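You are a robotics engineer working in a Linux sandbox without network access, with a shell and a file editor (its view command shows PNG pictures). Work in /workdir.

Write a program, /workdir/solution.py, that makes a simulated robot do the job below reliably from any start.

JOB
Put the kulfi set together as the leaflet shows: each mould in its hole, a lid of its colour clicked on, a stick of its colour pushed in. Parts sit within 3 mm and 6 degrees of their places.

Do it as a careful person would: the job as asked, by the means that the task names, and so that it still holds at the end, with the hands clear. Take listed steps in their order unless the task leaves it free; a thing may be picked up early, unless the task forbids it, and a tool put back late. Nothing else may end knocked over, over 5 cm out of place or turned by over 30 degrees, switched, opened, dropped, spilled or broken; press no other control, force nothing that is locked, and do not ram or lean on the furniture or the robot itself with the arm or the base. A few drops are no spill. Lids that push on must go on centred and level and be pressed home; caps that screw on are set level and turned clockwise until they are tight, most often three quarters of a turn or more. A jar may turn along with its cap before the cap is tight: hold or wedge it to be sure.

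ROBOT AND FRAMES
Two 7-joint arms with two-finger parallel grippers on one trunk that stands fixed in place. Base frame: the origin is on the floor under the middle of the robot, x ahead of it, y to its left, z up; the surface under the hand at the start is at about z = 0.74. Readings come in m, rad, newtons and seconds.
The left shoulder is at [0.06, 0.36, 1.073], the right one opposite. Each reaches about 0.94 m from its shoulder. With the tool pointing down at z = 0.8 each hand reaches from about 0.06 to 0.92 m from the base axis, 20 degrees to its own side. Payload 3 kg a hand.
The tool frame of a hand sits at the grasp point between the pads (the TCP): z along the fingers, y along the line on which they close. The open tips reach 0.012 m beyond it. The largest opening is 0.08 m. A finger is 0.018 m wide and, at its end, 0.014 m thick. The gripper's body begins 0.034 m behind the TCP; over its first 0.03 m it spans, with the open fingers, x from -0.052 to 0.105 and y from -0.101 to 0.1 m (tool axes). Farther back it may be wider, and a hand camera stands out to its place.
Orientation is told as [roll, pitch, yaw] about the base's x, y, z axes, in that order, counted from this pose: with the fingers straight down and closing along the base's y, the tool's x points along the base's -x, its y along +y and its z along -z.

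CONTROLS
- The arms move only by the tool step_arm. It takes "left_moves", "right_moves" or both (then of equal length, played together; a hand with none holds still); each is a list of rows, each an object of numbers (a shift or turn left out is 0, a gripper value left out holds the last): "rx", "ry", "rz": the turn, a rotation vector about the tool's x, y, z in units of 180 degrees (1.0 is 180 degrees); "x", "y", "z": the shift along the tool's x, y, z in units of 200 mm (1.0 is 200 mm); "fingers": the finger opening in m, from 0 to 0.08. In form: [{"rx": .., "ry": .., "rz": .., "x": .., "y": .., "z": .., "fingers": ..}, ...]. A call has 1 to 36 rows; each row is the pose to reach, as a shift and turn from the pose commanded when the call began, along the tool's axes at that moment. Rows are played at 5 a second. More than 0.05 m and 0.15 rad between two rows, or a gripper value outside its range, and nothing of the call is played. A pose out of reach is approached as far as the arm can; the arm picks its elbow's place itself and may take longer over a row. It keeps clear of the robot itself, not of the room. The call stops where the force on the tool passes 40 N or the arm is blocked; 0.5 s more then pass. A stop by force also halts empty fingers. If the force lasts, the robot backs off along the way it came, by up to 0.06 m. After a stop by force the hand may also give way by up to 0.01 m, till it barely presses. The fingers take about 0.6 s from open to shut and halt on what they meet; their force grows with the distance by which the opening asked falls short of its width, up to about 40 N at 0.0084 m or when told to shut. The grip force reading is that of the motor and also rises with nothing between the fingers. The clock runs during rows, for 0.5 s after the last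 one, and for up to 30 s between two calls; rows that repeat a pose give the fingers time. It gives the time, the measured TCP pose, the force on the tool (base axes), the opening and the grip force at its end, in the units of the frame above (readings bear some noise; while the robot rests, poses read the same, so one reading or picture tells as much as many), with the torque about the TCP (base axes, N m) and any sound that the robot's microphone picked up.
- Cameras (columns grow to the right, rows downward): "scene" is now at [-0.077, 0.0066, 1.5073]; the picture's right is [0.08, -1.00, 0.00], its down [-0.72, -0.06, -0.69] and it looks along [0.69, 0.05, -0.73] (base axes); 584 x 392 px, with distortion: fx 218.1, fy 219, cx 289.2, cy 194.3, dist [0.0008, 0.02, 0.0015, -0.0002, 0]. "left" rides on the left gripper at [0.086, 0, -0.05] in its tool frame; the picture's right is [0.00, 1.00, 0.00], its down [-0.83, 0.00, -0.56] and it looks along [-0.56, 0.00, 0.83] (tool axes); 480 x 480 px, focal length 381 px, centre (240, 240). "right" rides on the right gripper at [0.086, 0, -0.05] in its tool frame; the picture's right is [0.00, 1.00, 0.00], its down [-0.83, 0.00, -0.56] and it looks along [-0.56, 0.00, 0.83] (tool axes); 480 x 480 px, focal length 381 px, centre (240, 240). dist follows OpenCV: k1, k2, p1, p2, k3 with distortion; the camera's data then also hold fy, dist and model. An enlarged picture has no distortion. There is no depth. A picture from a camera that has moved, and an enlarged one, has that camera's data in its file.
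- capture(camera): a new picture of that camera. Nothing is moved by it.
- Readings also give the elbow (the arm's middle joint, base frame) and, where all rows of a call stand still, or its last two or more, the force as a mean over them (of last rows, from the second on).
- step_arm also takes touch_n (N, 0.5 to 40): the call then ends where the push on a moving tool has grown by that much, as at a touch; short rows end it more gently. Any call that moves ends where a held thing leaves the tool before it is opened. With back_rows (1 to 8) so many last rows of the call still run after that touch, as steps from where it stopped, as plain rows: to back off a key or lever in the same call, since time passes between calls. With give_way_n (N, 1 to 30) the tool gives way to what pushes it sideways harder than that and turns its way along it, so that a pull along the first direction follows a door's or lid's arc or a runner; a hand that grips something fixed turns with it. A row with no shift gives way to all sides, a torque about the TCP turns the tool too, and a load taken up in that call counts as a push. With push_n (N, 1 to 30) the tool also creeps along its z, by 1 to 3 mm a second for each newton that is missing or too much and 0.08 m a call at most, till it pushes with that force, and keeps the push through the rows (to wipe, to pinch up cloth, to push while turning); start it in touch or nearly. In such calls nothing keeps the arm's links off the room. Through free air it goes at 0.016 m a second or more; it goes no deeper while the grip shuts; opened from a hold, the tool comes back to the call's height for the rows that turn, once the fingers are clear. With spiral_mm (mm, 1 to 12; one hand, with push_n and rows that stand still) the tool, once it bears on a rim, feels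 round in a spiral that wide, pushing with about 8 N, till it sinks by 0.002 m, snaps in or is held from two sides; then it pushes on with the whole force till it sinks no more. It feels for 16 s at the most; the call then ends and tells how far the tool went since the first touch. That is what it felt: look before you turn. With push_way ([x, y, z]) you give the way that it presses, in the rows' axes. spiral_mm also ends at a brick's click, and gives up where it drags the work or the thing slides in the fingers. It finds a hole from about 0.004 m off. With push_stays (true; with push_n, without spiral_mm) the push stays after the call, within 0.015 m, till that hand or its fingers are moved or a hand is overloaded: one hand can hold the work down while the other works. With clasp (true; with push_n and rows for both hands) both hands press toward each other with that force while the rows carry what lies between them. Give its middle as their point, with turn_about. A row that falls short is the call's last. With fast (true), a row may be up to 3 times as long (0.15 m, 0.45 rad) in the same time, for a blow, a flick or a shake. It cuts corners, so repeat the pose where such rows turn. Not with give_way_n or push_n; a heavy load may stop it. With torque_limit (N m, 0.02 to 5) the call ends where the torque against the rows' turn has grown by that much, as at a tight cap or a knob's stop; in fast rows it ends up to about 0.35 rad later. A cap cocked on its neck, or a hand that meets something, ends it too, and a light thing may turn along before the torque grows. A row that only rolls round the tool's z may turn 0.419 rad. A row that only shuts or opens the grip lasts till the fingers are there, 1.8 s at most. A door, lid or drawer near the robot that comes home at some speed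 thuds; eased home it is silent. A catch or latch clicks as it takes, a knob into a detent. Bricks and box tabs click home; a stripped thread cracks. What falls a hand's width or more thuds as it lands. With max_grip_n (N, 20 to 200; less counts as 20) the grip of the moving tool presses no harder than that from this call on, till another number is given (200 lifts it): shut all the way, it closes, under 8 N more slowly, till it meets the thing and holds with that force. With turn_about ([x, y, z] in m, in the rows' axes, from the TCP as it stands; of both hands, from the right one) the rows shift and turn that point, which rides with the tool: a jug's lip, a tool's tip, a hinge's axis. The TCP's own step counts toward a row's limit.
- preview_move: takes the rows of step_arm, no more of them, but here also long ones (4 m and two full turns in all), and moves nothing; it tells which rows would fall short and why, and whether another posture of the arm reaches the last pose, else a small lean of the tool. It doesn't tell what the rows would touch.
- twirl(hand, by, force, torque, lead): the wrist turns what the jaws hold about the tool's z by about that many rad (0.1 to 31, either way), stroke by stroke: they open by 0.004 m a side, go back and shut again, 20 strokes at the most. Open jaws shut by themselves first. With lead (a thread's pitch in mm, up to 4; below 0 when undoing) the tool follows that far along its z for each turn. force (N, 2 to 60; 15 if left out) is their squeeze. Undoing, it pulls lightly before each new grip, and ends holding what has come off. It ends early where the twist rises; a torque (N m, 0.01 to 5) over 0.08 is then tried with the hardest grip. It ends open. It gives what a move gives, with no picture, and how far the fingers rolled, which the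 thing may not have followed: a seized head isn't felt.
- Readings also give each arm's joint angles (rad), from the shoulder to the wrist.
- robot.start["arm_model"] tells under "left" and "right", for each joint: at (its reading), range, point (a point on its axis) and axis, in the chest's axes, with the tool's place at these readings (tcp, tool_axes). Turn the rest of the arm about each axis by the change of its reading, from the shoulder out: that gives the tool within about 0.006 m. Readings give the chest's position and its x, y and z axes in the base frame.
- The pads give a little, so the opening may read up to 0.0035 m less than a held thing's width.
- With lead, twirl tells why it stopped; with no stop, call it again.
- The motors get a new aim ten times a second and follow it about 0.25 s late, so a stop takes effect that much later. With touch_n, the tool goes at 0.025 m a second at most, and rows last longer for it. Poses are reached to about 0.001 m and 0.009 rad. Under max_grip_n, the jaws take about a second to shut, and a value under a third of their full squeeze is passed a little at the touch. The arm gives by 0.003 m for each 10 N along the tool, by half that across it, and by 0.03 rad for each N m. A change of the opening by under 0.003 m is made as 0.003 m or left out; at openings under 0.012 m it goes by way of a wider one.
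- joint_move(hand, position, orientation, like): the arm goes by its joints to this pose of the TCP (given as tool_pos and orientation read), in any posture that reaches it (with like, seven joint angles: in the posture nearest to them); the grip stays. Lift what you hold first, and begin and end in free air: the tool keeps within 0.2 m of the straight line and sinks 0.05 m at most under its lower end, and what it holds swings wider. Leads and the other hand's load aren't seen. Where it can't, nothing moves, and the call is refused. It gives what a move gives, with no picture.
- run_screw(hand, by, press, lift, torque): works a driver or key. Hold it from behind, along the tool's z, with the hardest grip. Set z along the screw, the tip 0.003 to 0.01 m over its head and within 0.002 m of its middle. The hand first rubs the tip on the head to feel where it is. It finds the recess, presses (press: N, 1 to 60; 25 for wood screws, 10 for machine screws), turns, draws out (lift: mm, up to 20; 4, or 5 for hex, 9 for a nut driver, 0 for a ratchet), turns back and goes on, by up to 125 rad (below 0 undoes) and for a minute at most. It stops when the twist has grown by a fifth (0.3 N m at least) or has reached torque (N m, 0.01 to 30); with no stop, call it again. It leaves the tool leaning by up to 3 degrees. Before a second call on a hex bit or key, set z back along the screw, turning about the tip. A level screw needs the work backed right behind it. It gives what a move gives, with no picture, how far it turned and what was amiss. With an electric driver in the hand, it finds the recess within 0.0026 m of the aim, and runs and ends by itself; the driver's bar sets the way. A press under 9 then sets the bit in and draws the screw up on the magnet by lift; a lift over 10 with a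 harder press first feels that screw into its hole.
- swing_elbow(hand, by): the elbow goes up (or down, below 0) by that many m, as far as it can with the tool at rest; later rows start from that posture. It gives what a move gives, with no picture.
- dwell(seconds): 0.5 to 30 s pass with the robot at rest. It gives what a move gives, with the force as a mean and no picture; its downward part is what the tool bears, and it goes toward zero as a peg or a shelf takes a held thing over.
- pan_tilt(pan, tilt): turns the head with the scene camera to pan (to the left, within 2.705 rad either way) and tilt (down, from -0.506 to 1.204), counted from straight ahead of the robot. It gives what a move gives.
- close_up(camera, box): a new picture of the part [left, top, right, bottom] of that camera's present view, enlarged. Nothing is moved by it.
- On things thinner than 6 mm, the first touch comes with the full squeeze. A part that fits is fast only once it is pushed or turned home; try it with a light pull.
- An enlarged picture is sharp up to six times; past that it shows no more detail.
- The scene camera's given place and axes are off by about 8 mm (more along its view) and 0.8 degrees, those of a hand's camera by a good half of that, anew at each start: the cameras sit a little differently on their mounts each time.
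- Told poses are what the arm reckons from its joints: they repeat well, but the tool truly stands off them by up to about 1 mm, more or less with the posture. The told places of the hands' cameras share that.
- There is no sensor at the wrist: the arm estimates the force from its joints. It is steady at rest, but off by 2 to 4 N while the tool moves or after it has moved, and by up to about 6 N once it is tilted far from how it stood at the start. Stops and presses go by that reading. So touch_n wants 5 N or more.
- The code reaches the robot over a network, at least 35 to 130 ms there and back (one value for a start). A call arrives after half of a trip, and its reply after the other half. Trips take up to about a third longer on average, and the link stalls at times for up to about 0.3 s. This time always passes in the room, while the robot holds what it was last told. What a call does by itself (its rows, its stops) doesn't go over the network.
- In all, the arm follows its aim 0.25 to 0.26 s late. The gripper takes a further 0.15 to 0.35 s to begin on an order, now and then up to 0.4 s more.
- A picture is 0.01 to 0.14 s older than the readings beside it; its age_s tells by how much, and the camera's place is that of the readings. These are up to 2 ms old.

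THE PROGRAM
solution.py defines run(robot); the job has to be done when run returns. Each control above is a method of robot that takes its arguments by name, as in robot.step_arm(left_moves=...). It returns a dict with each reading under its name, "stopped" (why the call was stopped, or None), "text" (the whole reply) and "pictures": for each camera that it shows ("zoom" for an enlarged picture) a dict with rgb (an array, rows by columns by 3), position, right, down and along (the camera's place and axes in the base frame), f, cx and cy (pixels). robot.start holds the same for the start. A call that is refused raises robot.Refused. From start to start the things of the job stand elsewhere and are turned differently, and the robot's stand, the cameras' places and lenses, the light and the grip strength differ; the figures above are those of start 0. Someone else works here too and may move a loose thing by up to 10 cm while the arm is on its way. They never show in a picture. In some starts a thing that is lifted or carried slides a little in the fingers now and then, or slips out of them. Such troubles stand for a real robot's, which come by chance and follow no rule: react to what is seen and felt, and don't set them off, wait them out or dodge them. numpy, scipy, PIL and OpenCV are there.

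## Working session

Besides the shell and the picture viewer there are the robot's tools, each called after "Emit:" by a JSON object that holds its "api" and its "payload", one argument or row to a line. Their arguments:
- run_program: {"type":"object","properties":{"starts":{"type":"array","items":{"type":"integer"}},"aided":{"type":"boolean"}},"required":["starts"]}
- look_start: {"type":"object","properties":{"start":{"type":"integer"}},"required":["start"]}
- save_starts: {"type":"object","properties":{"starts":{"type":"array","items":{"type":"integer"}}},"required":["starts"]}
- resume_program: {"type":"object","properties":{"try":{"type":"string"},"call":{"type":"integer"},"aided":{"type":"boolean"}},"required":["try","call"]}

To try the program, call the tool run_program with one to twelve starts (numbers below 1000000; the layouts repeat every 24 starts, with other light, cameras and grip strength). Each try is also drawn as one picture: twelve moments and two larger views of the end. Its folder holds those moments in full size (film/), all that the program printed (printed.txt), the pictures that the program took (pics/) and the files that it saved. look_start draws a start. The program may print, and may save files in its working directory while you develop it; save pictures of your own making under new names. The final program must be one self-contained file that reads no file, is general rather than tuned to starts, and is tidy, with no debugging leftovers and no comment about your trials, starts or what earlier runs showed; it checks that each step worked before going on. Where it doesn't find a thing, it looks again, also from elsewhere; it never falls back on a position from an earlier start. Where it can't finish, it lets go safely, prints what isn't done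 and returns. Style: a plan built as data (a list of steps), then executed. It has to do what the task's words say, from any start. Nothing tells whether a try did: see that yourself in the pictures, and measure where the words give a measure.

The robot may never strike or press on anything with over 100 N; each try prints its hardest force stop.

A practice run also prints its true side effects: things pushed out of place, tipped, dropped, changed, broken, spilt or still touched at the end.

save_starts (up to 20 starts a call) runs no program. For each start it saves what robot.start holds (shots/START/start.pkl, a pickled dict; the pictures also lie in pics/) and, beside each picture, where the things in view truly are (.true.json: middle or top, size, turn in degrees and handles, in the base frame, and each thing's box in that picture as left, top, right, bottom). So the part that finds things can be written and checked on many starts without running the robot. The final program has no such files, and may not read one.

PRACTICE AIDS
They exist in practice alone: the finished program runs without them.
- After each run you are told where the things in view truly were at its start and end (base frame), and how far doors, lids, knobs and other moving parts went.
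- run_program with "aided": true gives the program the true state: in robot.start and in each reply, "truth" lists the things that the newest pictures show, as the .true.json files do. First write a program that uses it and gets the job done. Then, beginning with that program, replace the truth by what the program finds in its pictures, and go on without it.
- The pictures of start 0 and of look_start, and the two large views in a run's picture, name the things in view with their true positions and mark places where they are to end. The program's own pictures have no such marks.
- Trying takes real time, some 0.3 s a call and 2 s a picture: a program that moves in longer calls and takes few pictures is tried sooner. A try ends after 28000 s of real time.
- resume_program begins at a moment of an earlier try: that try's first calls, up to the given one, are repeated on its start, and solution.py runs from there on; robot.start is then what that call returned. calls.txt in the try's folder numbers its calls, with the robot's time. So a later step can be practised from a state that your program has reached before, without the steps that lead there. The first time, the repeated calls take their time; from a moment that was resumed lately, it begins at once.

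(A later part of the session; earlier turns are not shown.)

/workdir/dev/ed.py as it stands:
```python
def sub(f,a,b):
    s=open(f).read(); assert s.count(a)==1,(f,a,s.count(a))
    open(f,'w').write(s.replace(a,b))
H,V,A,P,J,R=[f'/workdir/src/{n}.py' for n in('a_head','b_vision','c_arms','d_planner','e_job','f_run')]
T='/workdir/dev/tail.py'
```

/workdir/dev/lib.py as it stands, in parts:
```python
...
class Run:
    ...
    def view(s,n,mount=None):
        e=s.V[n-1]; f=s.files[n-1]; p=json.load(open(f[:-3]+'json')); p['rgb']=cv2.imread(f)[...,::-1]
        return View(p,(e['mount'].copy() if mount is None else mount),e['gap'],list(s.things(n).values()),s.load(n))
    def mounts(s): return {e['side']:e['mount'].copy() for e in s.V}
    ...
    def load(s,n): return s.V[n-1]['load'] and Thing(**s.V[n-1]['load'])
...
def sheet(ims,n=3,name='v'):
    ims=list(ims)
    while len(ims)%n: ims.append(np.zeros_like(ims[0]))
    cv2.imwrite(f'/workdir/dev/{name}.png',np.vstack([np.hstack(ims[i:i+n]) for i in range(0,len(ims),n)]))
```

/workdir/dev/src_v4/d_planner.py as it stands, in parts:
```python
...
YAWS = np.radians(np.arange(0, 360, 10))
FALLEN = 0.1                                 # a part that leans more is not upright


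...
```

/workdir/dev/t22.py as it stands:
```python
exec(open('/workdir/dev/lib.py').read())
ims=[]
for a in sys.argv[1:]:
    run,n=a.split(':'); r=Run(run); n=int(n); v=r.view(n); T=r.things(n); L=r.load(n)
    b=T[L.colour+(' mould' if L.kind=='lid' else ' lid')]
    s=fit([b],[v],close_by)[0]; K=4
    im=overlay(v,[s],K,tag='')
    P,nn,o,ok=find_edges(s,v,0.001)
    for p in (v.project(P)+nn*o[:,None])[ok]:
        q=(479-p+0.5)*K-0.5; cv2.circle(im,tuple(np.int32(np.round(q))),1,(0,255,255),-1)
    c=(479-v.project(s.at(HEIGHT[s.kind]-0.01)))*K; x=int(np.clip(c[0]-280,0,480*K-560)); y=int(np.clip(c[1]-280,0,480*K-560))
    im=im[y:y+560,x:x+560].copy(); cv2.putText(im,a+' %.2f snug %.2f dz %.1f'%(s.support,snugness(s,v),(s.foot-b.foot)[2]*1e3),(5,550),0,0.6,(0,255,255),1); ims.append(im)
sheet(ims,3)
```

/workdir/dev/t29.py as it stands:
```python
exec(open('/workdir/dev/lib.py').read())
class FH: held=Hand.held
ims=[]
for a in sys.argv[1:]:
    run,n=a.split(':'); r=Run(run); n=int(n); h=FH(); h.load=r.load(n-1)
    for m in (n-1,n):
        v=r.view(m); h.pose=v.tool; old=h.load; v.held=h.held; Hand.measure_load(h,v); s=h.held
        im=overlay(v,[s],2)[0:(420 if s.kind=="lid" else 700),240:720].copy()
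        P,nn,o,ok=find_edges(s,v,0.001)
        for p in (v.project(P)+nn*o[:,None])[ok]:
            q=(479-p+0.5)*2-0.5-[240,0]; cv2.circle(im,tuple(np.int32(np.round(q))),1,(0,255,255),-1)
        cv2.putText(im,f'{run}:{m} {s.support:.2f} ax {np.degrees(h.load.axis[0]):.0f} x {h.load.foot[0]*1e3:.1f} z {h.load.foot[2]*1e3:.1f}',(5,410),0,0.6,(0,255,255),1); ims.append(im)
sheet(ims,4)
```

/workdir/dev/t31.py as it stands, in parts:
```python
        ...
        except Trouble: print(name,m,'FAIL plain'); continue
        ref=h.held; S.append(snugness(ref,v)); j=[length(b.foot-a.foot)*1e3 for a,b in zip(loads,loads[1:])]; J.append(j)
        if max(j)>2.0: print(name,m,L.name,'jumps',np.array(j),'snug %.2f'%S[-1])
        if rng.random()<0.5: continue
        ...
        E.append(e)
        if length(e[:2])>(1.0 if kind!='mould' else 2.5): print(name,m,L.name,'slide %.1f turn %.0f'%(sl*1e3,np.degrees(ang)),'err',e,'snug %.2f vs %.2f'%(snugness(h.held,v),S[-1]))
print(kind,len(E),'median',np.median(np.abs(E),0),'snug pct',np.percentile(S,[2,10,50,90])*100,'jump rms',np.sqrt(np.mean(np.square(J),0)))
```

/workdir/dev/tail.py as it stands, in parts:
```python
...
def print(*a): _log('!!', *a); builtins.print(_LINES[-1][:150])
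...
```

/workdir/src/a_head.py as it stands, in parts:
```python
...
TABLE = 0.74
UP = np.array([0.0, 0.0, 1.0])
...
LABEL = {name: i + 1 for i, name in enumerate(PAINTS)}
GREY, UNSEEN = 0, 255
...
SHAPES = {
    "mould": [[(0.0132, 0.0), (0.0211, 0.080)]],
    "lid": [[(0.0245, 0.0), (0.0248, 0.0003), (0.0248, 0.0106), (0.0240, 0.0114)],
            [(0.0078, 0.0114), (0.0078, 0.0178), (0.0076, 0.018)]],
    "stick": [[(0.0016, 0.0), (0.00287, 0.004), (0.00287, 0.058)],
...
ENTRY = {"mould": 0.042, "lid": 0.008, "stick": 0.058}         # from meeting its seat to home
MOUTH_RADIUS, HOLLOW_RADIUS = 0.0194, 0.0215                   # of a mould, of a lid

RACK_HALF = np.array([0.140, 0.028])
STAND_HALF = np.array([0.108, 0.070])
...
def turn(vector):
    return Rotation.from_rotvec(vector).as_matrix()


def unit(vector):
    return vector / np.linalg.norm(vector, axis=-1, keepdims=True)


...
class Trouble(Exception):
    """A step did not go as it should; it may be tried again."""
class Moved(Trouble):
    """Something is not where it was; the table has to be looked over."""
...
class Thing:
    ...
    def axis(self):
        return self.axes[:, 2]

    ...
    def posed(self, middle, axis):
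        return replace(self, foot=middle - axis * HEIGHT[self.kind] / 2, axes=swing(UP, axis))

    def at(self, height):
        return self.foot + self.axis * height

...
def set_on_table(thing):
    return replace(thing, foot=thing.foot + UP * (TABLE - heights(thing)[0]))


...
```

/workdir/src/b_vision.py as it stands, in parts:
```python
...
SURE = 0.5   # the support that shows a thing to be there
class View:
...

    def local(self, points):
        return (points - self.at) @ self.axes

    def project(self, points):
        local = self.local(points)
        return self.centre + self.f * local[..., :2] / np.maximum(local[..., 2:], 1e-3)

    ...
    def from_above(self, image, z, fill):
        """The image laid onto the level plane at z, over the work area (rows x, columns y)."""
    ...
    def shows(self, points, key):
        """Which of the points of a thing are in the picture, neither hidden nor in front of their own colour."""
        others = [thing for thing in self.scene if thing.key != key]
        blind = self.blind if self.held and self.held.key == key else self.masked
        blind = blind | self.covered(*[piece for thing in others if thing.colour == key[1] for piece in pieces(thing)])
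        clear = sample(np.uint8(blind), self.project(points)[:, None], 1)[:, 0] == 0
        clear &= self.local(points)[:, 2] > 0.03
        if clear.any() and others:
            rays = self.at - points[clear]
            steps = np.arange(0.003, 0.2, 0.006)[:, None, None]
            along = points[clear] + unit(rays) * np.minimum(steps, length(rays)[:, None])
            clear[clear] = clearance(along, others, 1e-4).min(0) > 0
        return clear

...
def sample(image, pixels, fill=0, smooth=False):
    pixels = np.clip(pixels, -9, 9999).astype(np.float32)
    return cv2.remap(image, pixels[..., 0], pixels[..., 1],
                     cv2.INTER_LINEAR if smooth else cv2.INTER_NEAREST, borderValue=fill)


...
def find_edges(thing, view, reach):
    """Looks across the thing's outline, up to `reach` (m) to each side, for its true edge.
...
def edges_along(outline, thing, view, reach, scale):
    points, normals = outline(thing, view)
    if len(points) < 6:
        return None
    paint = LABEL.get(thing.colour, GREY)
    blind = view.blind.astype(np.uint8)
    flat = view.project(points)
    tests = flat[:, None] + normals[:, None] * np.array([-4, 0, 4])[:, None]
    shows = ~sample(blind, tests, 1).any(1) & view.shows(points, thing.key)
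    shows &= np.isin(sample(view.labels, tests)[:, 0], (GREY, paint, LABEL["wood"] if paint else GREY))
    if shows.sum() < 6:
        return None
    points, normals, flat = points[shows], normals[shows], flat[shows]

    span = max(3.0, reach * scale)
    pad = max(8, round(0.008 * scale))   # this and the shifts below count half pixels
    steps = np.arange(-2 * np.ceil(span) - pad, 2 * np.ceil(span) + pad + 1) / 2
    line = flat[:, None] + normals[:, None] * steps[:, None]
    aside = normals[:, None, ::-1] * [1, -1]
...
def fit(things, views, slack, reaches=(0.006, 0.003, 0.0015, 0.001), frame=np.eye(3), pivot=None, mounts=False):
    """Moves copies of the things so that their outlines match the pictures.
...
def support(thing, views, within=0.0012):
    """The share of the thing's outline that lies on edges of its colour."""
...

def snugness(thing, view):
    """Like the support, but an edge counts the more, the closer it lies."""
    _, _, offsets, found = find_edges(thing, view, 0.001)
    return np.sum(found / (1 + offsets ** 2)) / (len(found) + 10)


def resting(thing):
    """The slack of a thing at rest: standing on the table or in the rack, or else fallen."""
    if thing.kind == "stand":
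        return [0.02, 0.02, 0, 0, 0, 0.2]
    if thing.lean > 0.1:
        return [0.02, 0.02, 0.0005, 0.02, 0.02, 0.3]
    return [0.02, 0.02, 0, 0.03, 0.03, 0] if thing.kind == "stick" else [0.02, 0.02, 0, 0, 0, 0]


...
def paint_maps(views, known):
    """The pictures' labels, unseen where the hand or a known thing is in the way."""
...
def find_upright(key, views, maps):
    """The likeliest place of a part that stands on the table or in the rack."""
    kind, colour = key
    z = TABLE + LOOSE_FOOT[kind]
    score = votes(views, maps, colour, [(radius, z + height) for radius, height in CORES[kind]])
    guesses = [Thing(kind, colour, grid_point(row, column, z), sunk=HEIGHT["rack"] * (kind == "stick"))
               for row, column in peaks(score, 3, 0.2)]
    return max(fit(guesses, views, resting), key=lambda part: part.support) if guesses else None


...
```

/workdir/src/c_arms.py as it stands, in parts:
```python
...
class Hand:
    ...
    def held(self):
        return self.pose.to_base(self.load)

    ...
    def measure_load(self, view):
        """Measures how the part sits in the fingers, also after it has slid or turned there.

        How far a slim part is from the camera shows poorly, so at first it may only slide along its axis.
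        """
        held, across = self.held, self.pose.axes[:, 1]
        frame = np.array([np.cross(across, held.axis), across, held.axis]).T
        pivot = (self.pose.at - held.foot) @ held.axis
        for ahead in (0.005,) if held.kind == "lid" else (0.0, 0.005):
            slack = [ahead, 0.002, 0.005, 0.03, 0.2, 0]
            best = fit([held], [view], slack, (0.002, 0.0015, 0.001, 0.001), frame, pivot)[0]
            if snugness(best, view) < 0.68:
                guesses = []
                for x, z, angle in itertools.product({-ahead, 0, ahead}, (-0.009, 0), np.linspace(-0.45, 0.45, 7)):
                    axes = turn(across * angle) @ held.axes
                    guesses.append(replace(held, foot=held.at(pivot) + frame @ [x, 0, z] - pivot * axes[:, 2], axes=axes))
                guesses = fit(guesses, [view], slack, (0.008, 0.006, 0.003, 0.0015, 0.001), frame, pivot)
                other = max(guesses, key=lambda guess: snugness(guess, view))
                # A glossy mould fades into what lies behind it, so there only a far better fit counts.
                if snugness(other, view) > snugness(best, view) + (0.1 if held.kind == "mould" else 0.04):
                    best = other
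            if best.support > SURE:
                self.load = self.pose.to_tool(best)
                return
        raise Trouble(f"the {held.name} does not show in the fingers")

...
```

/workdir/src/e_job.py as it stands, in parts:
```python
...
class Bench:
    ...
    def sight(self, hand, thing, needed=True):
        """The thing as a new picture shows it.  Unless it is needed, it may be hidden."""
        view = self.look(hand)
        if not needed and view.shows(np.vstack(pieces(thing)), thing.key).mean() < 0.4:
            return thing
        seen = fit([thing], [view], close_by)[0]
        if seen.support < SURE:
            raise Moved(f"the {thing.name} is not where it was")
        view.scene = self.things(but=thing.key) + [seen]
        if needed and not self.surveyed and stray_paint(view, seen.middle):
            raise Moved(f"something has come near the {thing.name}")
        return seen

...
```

View /workdir/dev/v.png

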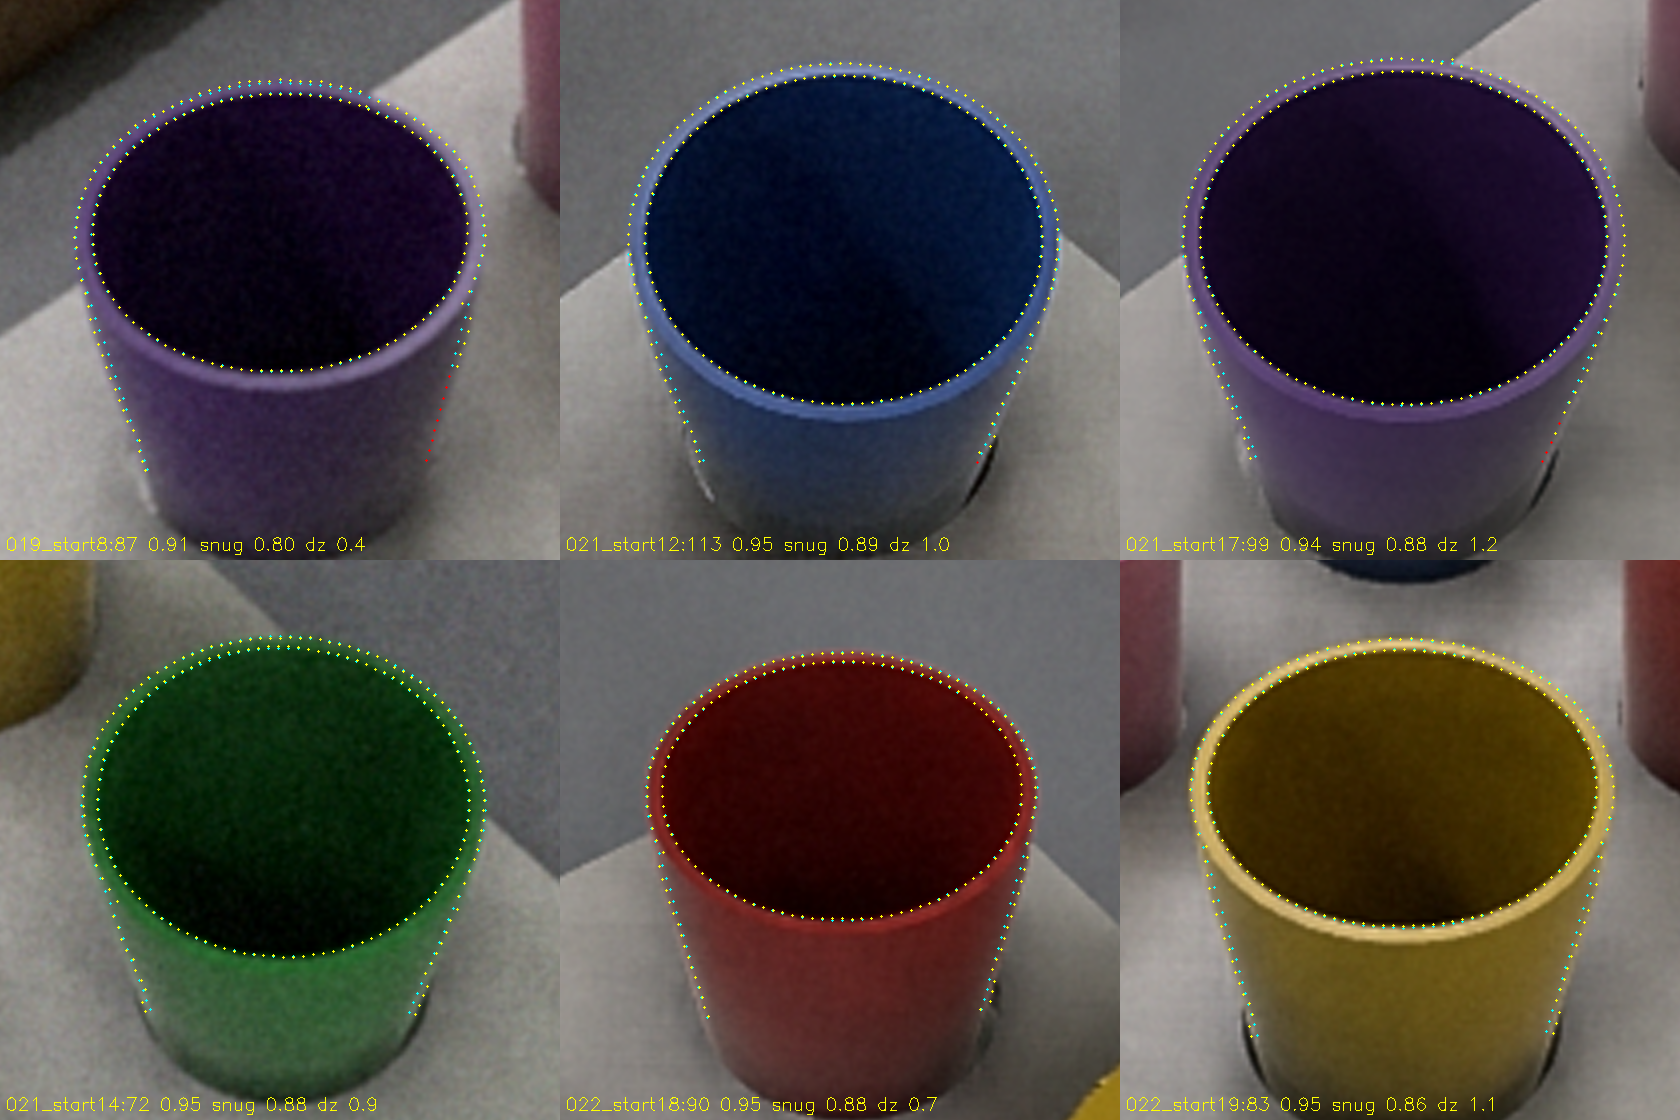

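```bash
cd /workdir; sed -i 's/"mould": \[\[(0.0132, 0.0), (0.0211, 0.080)\]\],/"mould": [[(0.0132, 0.0), (0.0212, 0.080)]],/; s/HOLLOW_RADIUS = 0.0194, 0.0215/HOLLOW_RADIUS = 0.0196, 0.0215/' src/a_head.py; cat > /tmp/e.py <<'E'
exec(open('/workdir/dev/ed.py').read())
s=open(A).read()
a=s.index('            best = fit([held], [view], slack'); b=s.index('            if best.support > SURE:')
s=s[:a]+'''            guesses = []
            for x, z, angle in itertools.product({-ahead, 0, ahead}, (-0.009, 0), np.linspace(-0.45, 0.45, 7)):
                axes = turn(across * angle) @ held.axes
                guesses.append(replace(held, foot=held.at(pivot) + frame @ [x, 0, z] - pivot * axes[:, 2], axes=axes))
            stayed = fit([held], [view], slack, (0.002, 0.0015, 0.001, 0.001), frame, pivot)[0]
            moved = fit(guesses, [view], slack, (0.008, 0.006, 0.003, 0.0015, 0.001), frame, pivot)
            best = max([stayed] + moved, key=lambda guess: snugness(guess, view) + 0.03 * (guess is stayed))
'''+s[b:]
open(A,'w').write(s)
E
python /tmp/e.py; sed -i 's/if max(j)>2.0:/if j[1]>1.5 or j[0]>(4 if kind=="stick" else 2):/' dev/t31.py
(python dev/t28.py 021 022 019; python dev/t31.py lid 022) > /tmp/o1 & (python dev/t31.py stick 021 022; python dev/t31.py mould 021 022) > /tmp/o2; wait; cat /tmp/o1 /tmp/o2
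```

```text
Still running in the background as job /tmp/bash_jobs.1000/31e3db5029bf (pid 5350).
```

```bash
cat /tmp/o1 /tmp/o2; ps aux --sort=-%cpu | head -4 | cut -c1-150
```

```text
WITH
019_start1:80 red sup 0.92 0.96 lid [-0.5  1.7  2.5] seat [ 1.3  1.7 -0.2] rel [-1.9 -0.   2.8] jump 1.8 lean 5.6 dz -0.2 yaw -150
019_start6:79 yellow sup 0.94 0.95 lid [-0.6  1.1  0.5] seat [0.5 1.3 0.1] rel [-1.1 -0.2  0.4] jump 0.2 lean 0.3 dz 0.1 yaw 80
019_start8:66 green sup 0.93 0.95 lid [-3.3  1.4  0.8] seat [-1.7  1.   0. ] rel [-1.6  0.3  0.8] jump 0.1 lean 0.3 dz 0.0 yaw 40
019_start8:73 yellow sup 0.94 0.95 lid [-1.1  1.3  0.2] seat [0.7 1.3 0.6] rel [-1.8  0.  -0.4] jump 0.6 lean 6.5 dz 0.6 yaw 120
021_start14:72 green sup 0.95 0.95 lid [-1.4 -0.8  0.9] seat [-0.  -0.6 -0.1] rel [-1.4 -0.2  0.9] jump 0.2 lean 0.5 dz -0.1 yaw 60
021_start14:79 yellow sup 0.94 0.95 lid [-1.8 -0.8  1.2] seat [-0.4 -0.1  0.3] rel [-1.4 -0.7  0.9] jump 0.4 lean 0.4 dz 0.3 yaw 60
021_start14:86 red sup 0.94 0.95 lid [-1.  -0.4  1. ] seat [ 0.3 -1.1  0.1] rel [-1.2  0.7  0.9] jump 0.1 lean 0.3 dz 0.1 yaw 60
021_start17:92 red sup 0.95 0.95 lid [-0.7 -1.5  0.5] seat [ 0.6 -1.4  0.2] rel [-1.3 -0.2  0.3] jump 0.1 lean 0.5 dz 0.2 yaw 40
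022_start18:90 red sup 0.94 0.95 lid [-0.5  0.   0.2] seat [ 0.6  0.1 -0.2] rel [-1.1 -0.1  0.4] jump 0.6 lean 0.2 dz -0.2 yaw 50
022_start23:76 green sup 0.93 0.96 lid [-0.7 -0.4 -0.3] seat [ 0.5 -0.1  0.1] rel [-1.2 -0.4 -0.5] jump 0.1 lean 0.5 dz 0.1 yaw 50
lid 59 [-0.33  0.11  0.46] [1.   1.08 0.57]
seat 114 [0.13 0.12 0.09] [0.98 0.99 0.36]
rel 59 [-0.49 -0.03  0.32] [0.58 0.43 0.53]
n 114 jump rms 0.30 lean rms 1.48
021_start11 163 pink stick slide 3.8 turn 1 err [-0.7  4.3  6.1] snug 0.79 vs 0.81
021_start12 130 yellow stick slide 6.2 turn 0 err [-3.5  9.8  1.2] snug 0.72 vs 0.70
021_start12 151 pink stick jumps [3.  9.4] snug 0.79
021_start12 151 pink stick slide 2.9 turn -4 err [-0.3  1.2  0.2] snug 0.79 vs 0.79
021_start14 142 pink stick slide 8.6 turn 12 err [-0.2  1.6  2.4] snug 0.86 vs 0.88
021_start15 143 yellow stick jumps [2.9 8.3] snug 0.80
021_start17 144 purple stick slide 6.5 turn 3 err [ 0.8 -4.   0.5] snug 0.80 vs 0.79
022_start16 180 pink stick jumps [2.2 8.2] snug 0.83
022_start18 146 pink stick jumps [2.4 8. ] snug 0.81
022_start19 125 yellow stick slide 8.5 turn -0 err [-2.7  7.7  0.8] snug 0.76 vs 0.75
022_start22 158 red stick slide 8.2 turn -10 err [ 0.5  1.6 -2.7] snug 0.81 vs 0.86
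022_start23 139 yellow stick jumps [1.8 9.3] snug 0.79
stick 39 median [0. 0. 0.] snug pct [69.3 77.6 83.  87.9] jump rms [2.1 2.4]
021_start14 51 purple mould slide 8.6 turn 12 err [-2.8  2.7  9.5] snug 0.74 vs 0.78
021_start16 58 green mould jumps [1.4 1.8] snug 0.61
022_start23 34 green mould slide 7.3 turn 9 err [-0.9 -3.2  8.8] snug 0.69 vs 0.68
022_start23 41 yellow mould slide 7.5 turn 12 err [-1.4  3.2  7.6] snug 0.71 vs 0.77
mould 46 median [0. 0. 0.] snug pct [66.1 69.8 77.9 81.8] jump rms [0.6 0.4]
USER       PID %CPU %MEM    VSZ   RSS TTY      STAT START   TIME COMMAND
root         1  0.4  0.3  66608 14124 ?        S<Ll 04:57   1:08 /process_api --firecracker-init --addr 0.0.0.0:2024 --max-ws-buffer-size 32768 --bloc
```

```bash
cd /workdir; kill -- -5350 2>/dev/null; pkill -f dev/t31; python dev/t29.py 021_start12:151 021_start15:143 022_start16:180 022_start23:139
```

```text
(no output)
```

View /workdir/dev/v.png

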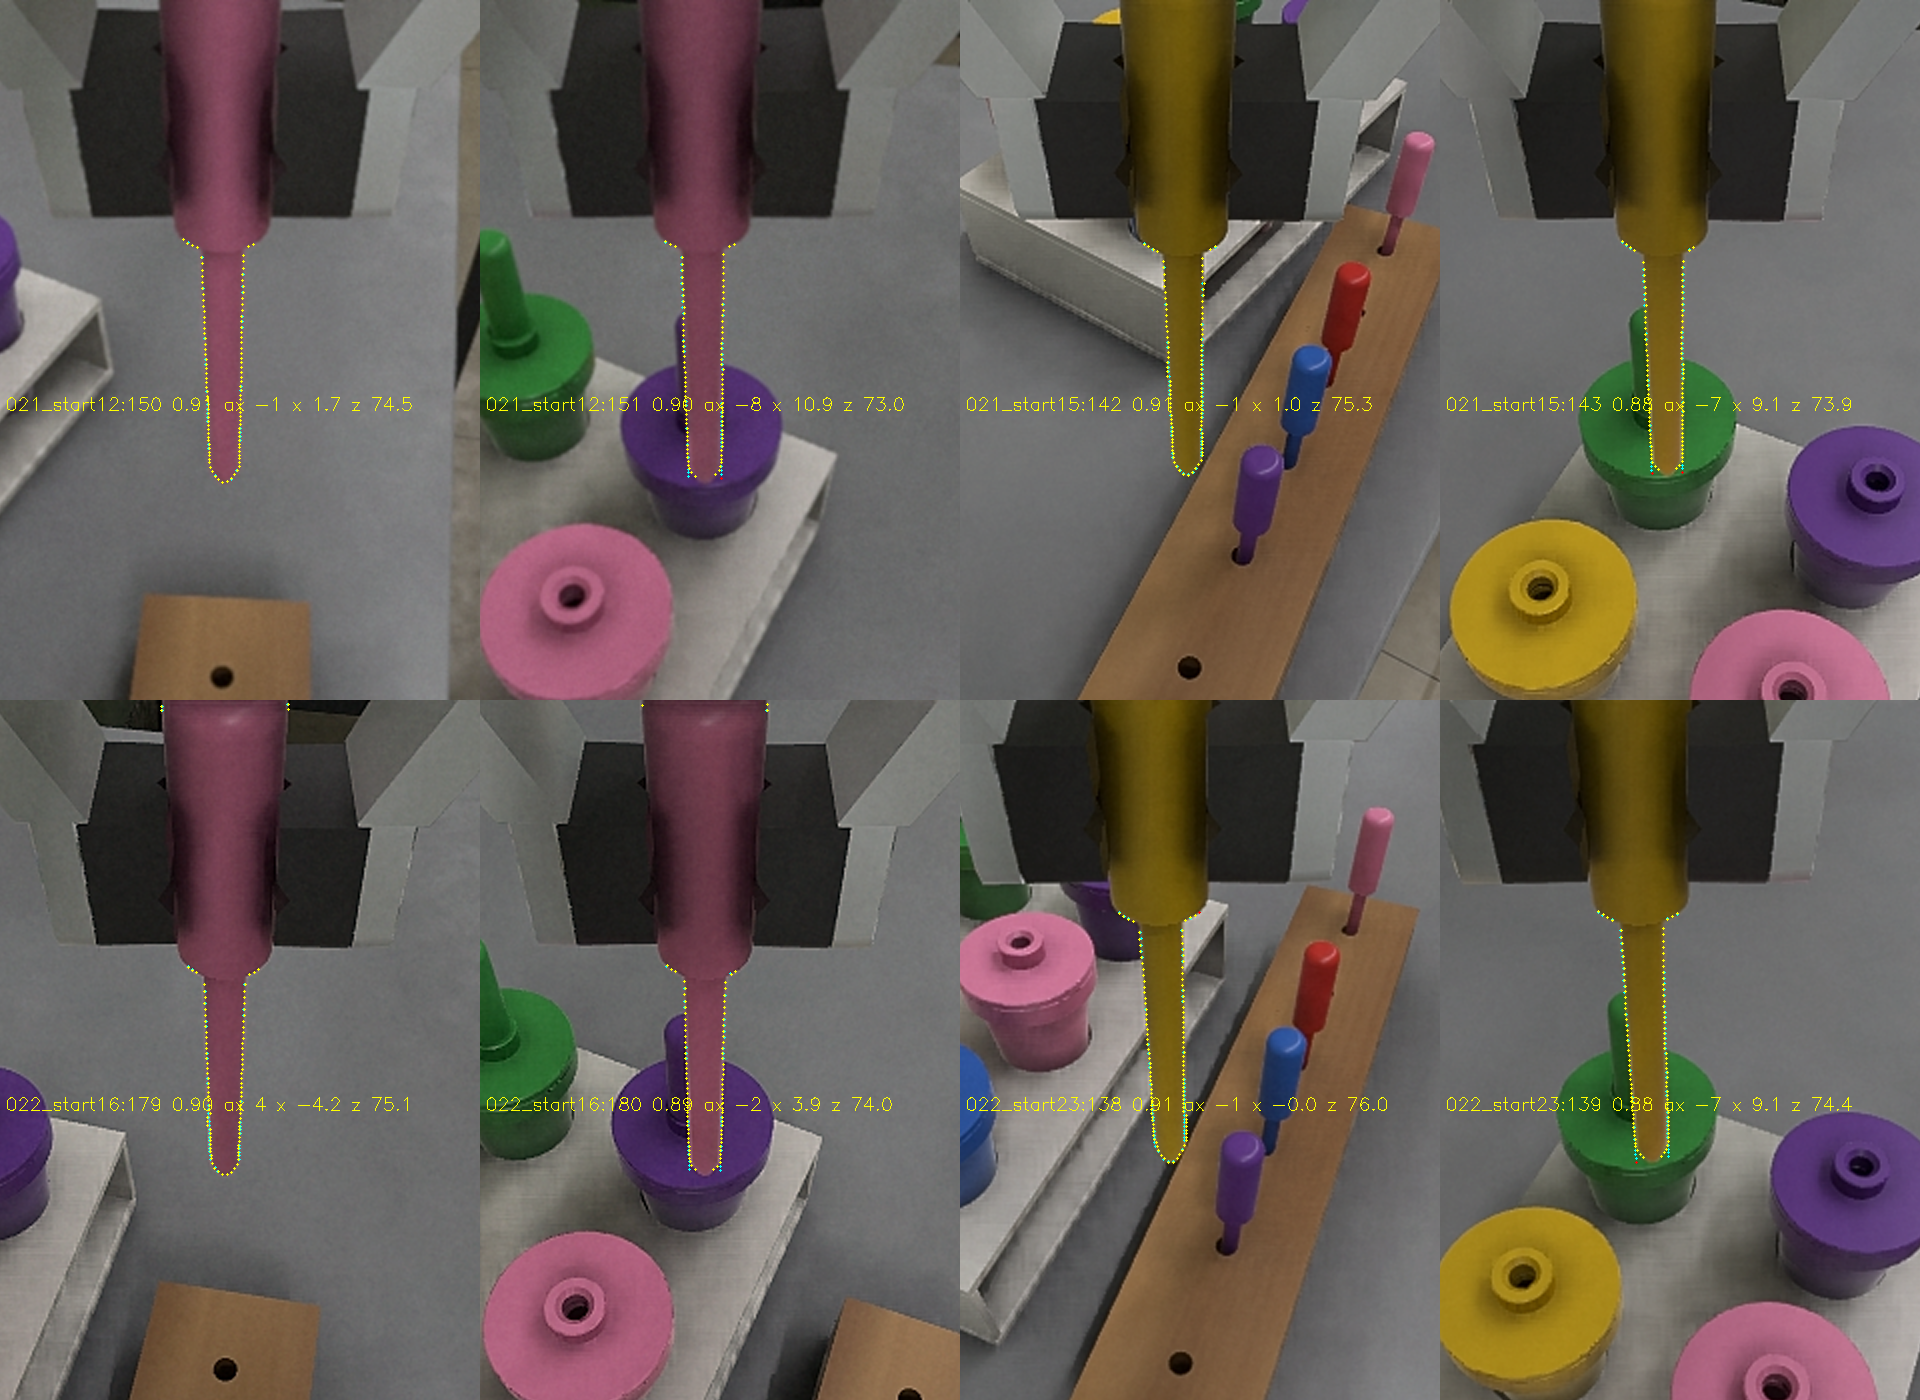

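```bash
cd /workdir; cat > /tmp/e.py <<'E'
exec(open('/workdir/dev/ed.py').read())
sub(V,'''    shows &= np.isin(sample(view.labels, tests)[:, 0], (GREY, paint, LABEL["wood"] if paint else GREY))
''','''    if not view.holds(thing.key):   # another colour may be a part in front of it
        shows &= np.isin(sample(view.labels, tests)[:, 0], (GREY, paint, LABEL["wood"] if paint else GREY))
''')
sub(V,'''        blind = self.blind if self.held and self.held.key == key else self.masked
''','''        blind = self.blind if self.holds(key) else self.masked
''')
sub(V,'''    def local(self, points):
''','''    def holds(self, key):
        return bool(self.held) and self.held.key == key

    def local(self, points):
''')
sub(H,'''[[(0.0245, 0.0), (0.0248, 0.0003), (0.0248, 0.0106), (0.0240, 0.0114)],
            [(0.0078, 0.0114), (0.0078, 0.0178), (0.0076, 0.018)]],''','''[[(0.0246, 0.0), (0.02493, 0.0003), (0.02493, 0.0106), (0.0241, 0.0114)],
            [(0.00785, 0.0114), (0.00785, 0.0178), (0.0076, 0.018)]],''')
E
python /tmp/e.py; (timeout 500 python dev/t28.py 021 022) > /tmp/o1 & (timeout 500 python dev/t31.py stick 021 022) > /tmp/o2; wait; cat /tmp/o1 /tmp/o2
```

```text
021_start11 163 pink stick slide 3.8 turn 1 err [-0.7  4.3  6.1] snug 0.79 vs 0.81
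021_start12 151 pink stick slide 2.9 turn -4 err [-1.   5.   7.4] snug 0.72 vs 0.70
021_start14 142 pink stick slide 8.6 turn 12 err [-0.2  1.6  2.4] snug 0.86 vs 0.88
021_start17 144 purple stick slide 6.5 turn 3 err [ 0.8 -4.   0.5] snug 0.80 vs 0.79
022_start22 158 red stick slide 8.2 turn -10 err [ 0.5  1.6 -2.7] snug 0.81 vs 0.86
stick 39 median [0. 0. 0.] snug pct [69.3 75.  83.  87.9] jump rms [2.1 0.3]
```

```bash
cd /workdir; cat > /tmp/e.py <<'E'
exec(open('/workdir/dev/ed.py').read())
sub(V,'''    """Like the support, but an edge counts the more, the closer it lies."""
    _, _, offsets, found = find_edges(thing, view, 0.001)
    return np.sum(found / (1 + offsets ** 2)) / (len(found) + 10)
''','''    """Like the support, but an edge counts the more, the closer it lies and the more it crosses the axis."""
    _, normals, offsets, found = find_edges(thing, view, 0.001)
    weights = 1 + 5 * (normals @ unit(view.project(thing.middle) - view.project(thing.foot) + 1e-9)) ** 2
    return np.sum(weights * found / (1 + offsets ** 2)) / (weights.sum() + 20)
''')
sub(A,'''            for x, z, angle in itertools.product({-ahead, 0, ahead}, (-0.009, 0), np.linspace(-0.45, 0.45, 7)):
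                axes = turn(across * angle) @ held.axes
                guesses.append(replace(held, foot=held.at(pivot) + frame @ [x, 0, z] - pivot * axes[:, 2], axes=axes))
''','''            for slide, angle in itertools.product((0, 0.005, 0.010), np.linspace(-0.4, 0.4, 5)):
                axes = turn(across * angle) @ held.axes
                guesses.append(replace(held, foot=held.at(pivot) - slide * UP - pivot * axes[:, 2], axes=axes))
''')
E
python /tmp/e.py; (timeout 280 python dev/t28.py 022;  timeout 280 python dev/t31.py lid 022) > /tmp/o1 & (timeout 250 python dev/t31.py stick 021 022; timeout 300 python dev/t31.py mould 021 022) > /tmp/o2; wait; cat /tmp/o1 /tmp/o2
```

```text
WITH
022_start23:83 yellow sup 0.93 0.95 lid [ 1.4 -0.9 -0.4] seat [ 0.4 -0.1  0.2] rel [ 1.1 -0.9 -0.6] jump 0.2 lean 0.5 dz 0.2 yaw 50
lid 18 [ 0.12 -0.13  0.29] [0.84 0.57 0.56]
seat 35 [ 0.06 -0.05  0.19] [0.74 0.57 0.3 ]
rel 18 [ 0.01 -0.08  0.08] [0.54 0.43 0.4 ]
n 35 jump rms 0.22 lean rms 0.71
022_start20 147 blue lid jumps [0.8 3. ] snug 0.63
lid 22 median [0. 0. 0.] snug pct [74.2 80.3 84.3 86.9] jump rms [0.5 0.5]
021_start14 142 pink stick slide 8.6 turn 12 err [-0.1  1.2  1.7] snug 0.84 vs 0.85
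stick 39 median [0. 0. 0.] snug pct [69.8 74.7 80.7 85.3] jump rms [2.1 0.4]
021_start16 58 green mould jumps [1.3 1.6] snug 0.64
022_start23 34 green mould jumps [2.1 0.2] snug 0.76
mould 46 median [0.  0.1 0.1] snug pct [69.5 73.3 80.1 84.8] jump rms [0.7 0.4]
```

```bash
cd /workdir; cat > /tmp/e.py <<'E'
exec(open('/workdir/dev/ed.py').read())
sub(V,'''def snugness(thing, view):
    """Like the support, but an edge counts the more, the closer it lies and the more it crosses the axis."""
    _, normals, offsets, found = find_edges(thing, view, 0.001)
    weights = 1 + 5 * (normals @ unit(view.project(thing.middle) - view.project(thing.foot) + 1e-9)) ** 2
    return np.sum(weights * found / (1 + offsets ** 2)) / (weights.sum() + 20)
''','''def snugness(thing, views):
    """Like the support, but an edge counts the more, the closer it lies and the more it crosses the axis."""
    hits, shown = 0, 0
    for view in views:
        _, normals, offsets, found = find_edges(thing, view, 0.001)
        weights = 1 + 5 * (normals @ unit(view.project(thing.middle) - view.project(thing.foot) + 1e-9)) ** 2
        hits += np.sum(weights * found / (1 + offsets ** 2))
        shown += weights.sum()
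    return hits / (shown + 20)


def fit_either_way_up(things, views, slack):
    """The best fit of any of the things.  A lid that rests level looks much the same on its boss."""
    level = [thing for thing in things if thing.kind == "lid" and np.sin(thing.lean) < FALLEN]
    things = things + [set_on_table(lid.posed(lid.middle, -np.sign(lid.axis[2]) * UP)) for lid in level]
    return max(fit(things, views, slack), key=lambda thing: snugness(thing, views))
''')
sub(V,'''    return max(fit(guesses, views, resting), key=lambda part: part.support) if guesses else None
''','''    return fit_either_way_up(guesses, views, resting) if guesses else None
''')
sub(V,'''    """The likeliest place of a part that stands on the table or in the rack."""''','''    """The likeliest pose of a part that stands on the table or in the rack."""''')
sub(V,'    if thing.lean > 0.1:\n','    if thing.lean > FALLEN:\n')
sub(A,'snugness(guess, view)','snugness(guess, [view])')
sub(P,'''FALLEN = 0.1                                 # a part that leans more is not upright
''','')
sub(H,'''RACK_HALF =''','''FALLEN = 0.1                                                   # a part that leans more (rad) is not upright

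RACK_HALF =''')
s=open(H).read().replace("of a lid\n\nFALLEN","of a lid\nFALLEN"); open(H,'w').write(s)
sub(J,'''        seen = fit([thing], [view], close_by)[0]
        if seen.support < SURE:
            raise Moved(f"the {thing.name} is not where it was")
''','''        seen = fit_either_way_up([thing], [view], close_by)
        if seen.support < SURE:
            raise Moved(f"the {thing.name} is not where it was")
        if seen.axis @ thing.axis < 0:
            self.parts[seen.key] = set_on_table(seen)
            raise Trouble(f"the {thing.name} lies the other way up")
''')
E
python /tmp/e.py; sed -i 's/snugness(ref,v)/snugness(ref,[v])/; s/snugness(h.held,v)/snugness(h.held,[v])/' dev/t31.py; sed -i 's/snugness(s,v)/snugness(s,[v])/' dev/t22.py
cat > dev/t34.py <<'E'
exec(open('/workdir/dev/lib.py').read())
r=Run('022_start20'); V=[r.view(n) for n in range(131,143)]; T=r.things(143); b=T.pop('blue lid')
for v in V: v.scene=list(T.values())
p=find_upright(('lid','blue'),V,paint_maps(V,list(T.values()))); print(p.middle,p.lean,p.support)
for t in fit([b,set_on_table(b.posed(b.middle,-UP))],V,resting): print('  ',t.lean,t.support,snugness(t,V))
for n in (143,144,145):
    v=r.view(n); print(n,[(round(t.lean,1),t.support.round(2),snugness(t,[v]).round(2)) for t in fit([b,set_on_table(b.posed(b.middle,-UP))],[v],close_by)])
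# margins on upright lids
M=[];N=[]
for d in sorted(glob.glob('/workdir/runs/021*')):
    r=Run(os.path.basename(d)); n0=23 if 'start15' not in d and 'start16' not in d else 45
    V=[r.view(n,r.V[n0]['mount'] if r.V[n-1]['side']==r.V[n0]['side'] else r.mounts()[r.V[n-1]['side']]) for n in range(1,11)]; T=r.things(n0)
    for v in V: v.scene=list(T.values())
    for t in T.values():
        if t.kind=='lid': a,b=fit([t,set_on_table(t.posed(t.middle,-UP))],V,resting); M.append(snugness(a,V)-snugness(b,V))
    for n in range(n0,len(r.V)-3):
        if not r.load(n+2) and r.load(n+3) and r.load(n+3).kind=='lid':
            for m in (n,n+1,n+2):
                v=r.view(m); t=r.things(m)[r.load(n+3).name]
                a,b=fit([t,set_on_table(t.posed(t.middle,-UP))],[v],close_by); N.append(snugness(a,[v])-snugness(b,[v]))
print(np.sort(M)[:10],np.sort(N)[:10],len(M),len(N))
E
cat > dev/t35.py <<'E'
exec(open('/workdir/dev/lib.py').read())
ims=[]
for name in sys.argv[1:]:
    r=Run(name); M=r.mounts(); V=[r.view(n,M[r.V[n-1]['side']]) for n in range(1,11)]
    F=[]
    for v in V:
        im=v.rgb.copy(); im[v.masked]=np.nan; F.append(v.from_above(im,TABLE,(np.nan,)*3))
    m=np.nan_to_num(np.nanmedian(F,0)); ims.append(np.uint8(np.clip(m*130,0,255))[::-1,::-1,::-1])
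sheet(ims,2)
E
python dev/t34.py & python dev/t35.py 021_start11 021_start12 021_start13 021_start14 021_start17 019_start1 019_start7 019_start9 2>/dev/null; wait
```

```text
[ 0.77 -0.1   0.75] 3.1371845593628334 0.9553264604810997
   5.114804374403846e-13 0.8932384341637011 0.5542565188757311
   3.135440846699893 0.9553264604810997 0.8470962344045481
143 [(0.0, np.float64(0.82), np.float64(0.64)), (3.1, np.float64(0.95), np.float64(0.71))]
144 [(0.0, np.float64(0.58), np.float64(0.3)), (3.1, np.float64(0.97), np.float64(0.57))]
145 [(0.0, np.float64(0.43), np.float64(0.28)), (3.1, np.float64(0.91), np.float64(0.51))]Traceback (most recent call last):
  File "/workdir/dev/t34.py", line 19, in <module>
    v=r.view(m); t=r.things(m)[r.load(n+3).name]
                   ~~~~~~~~~~~^^^^^^^^^^^^^^^^^^
KeyError: 'green lid'
```

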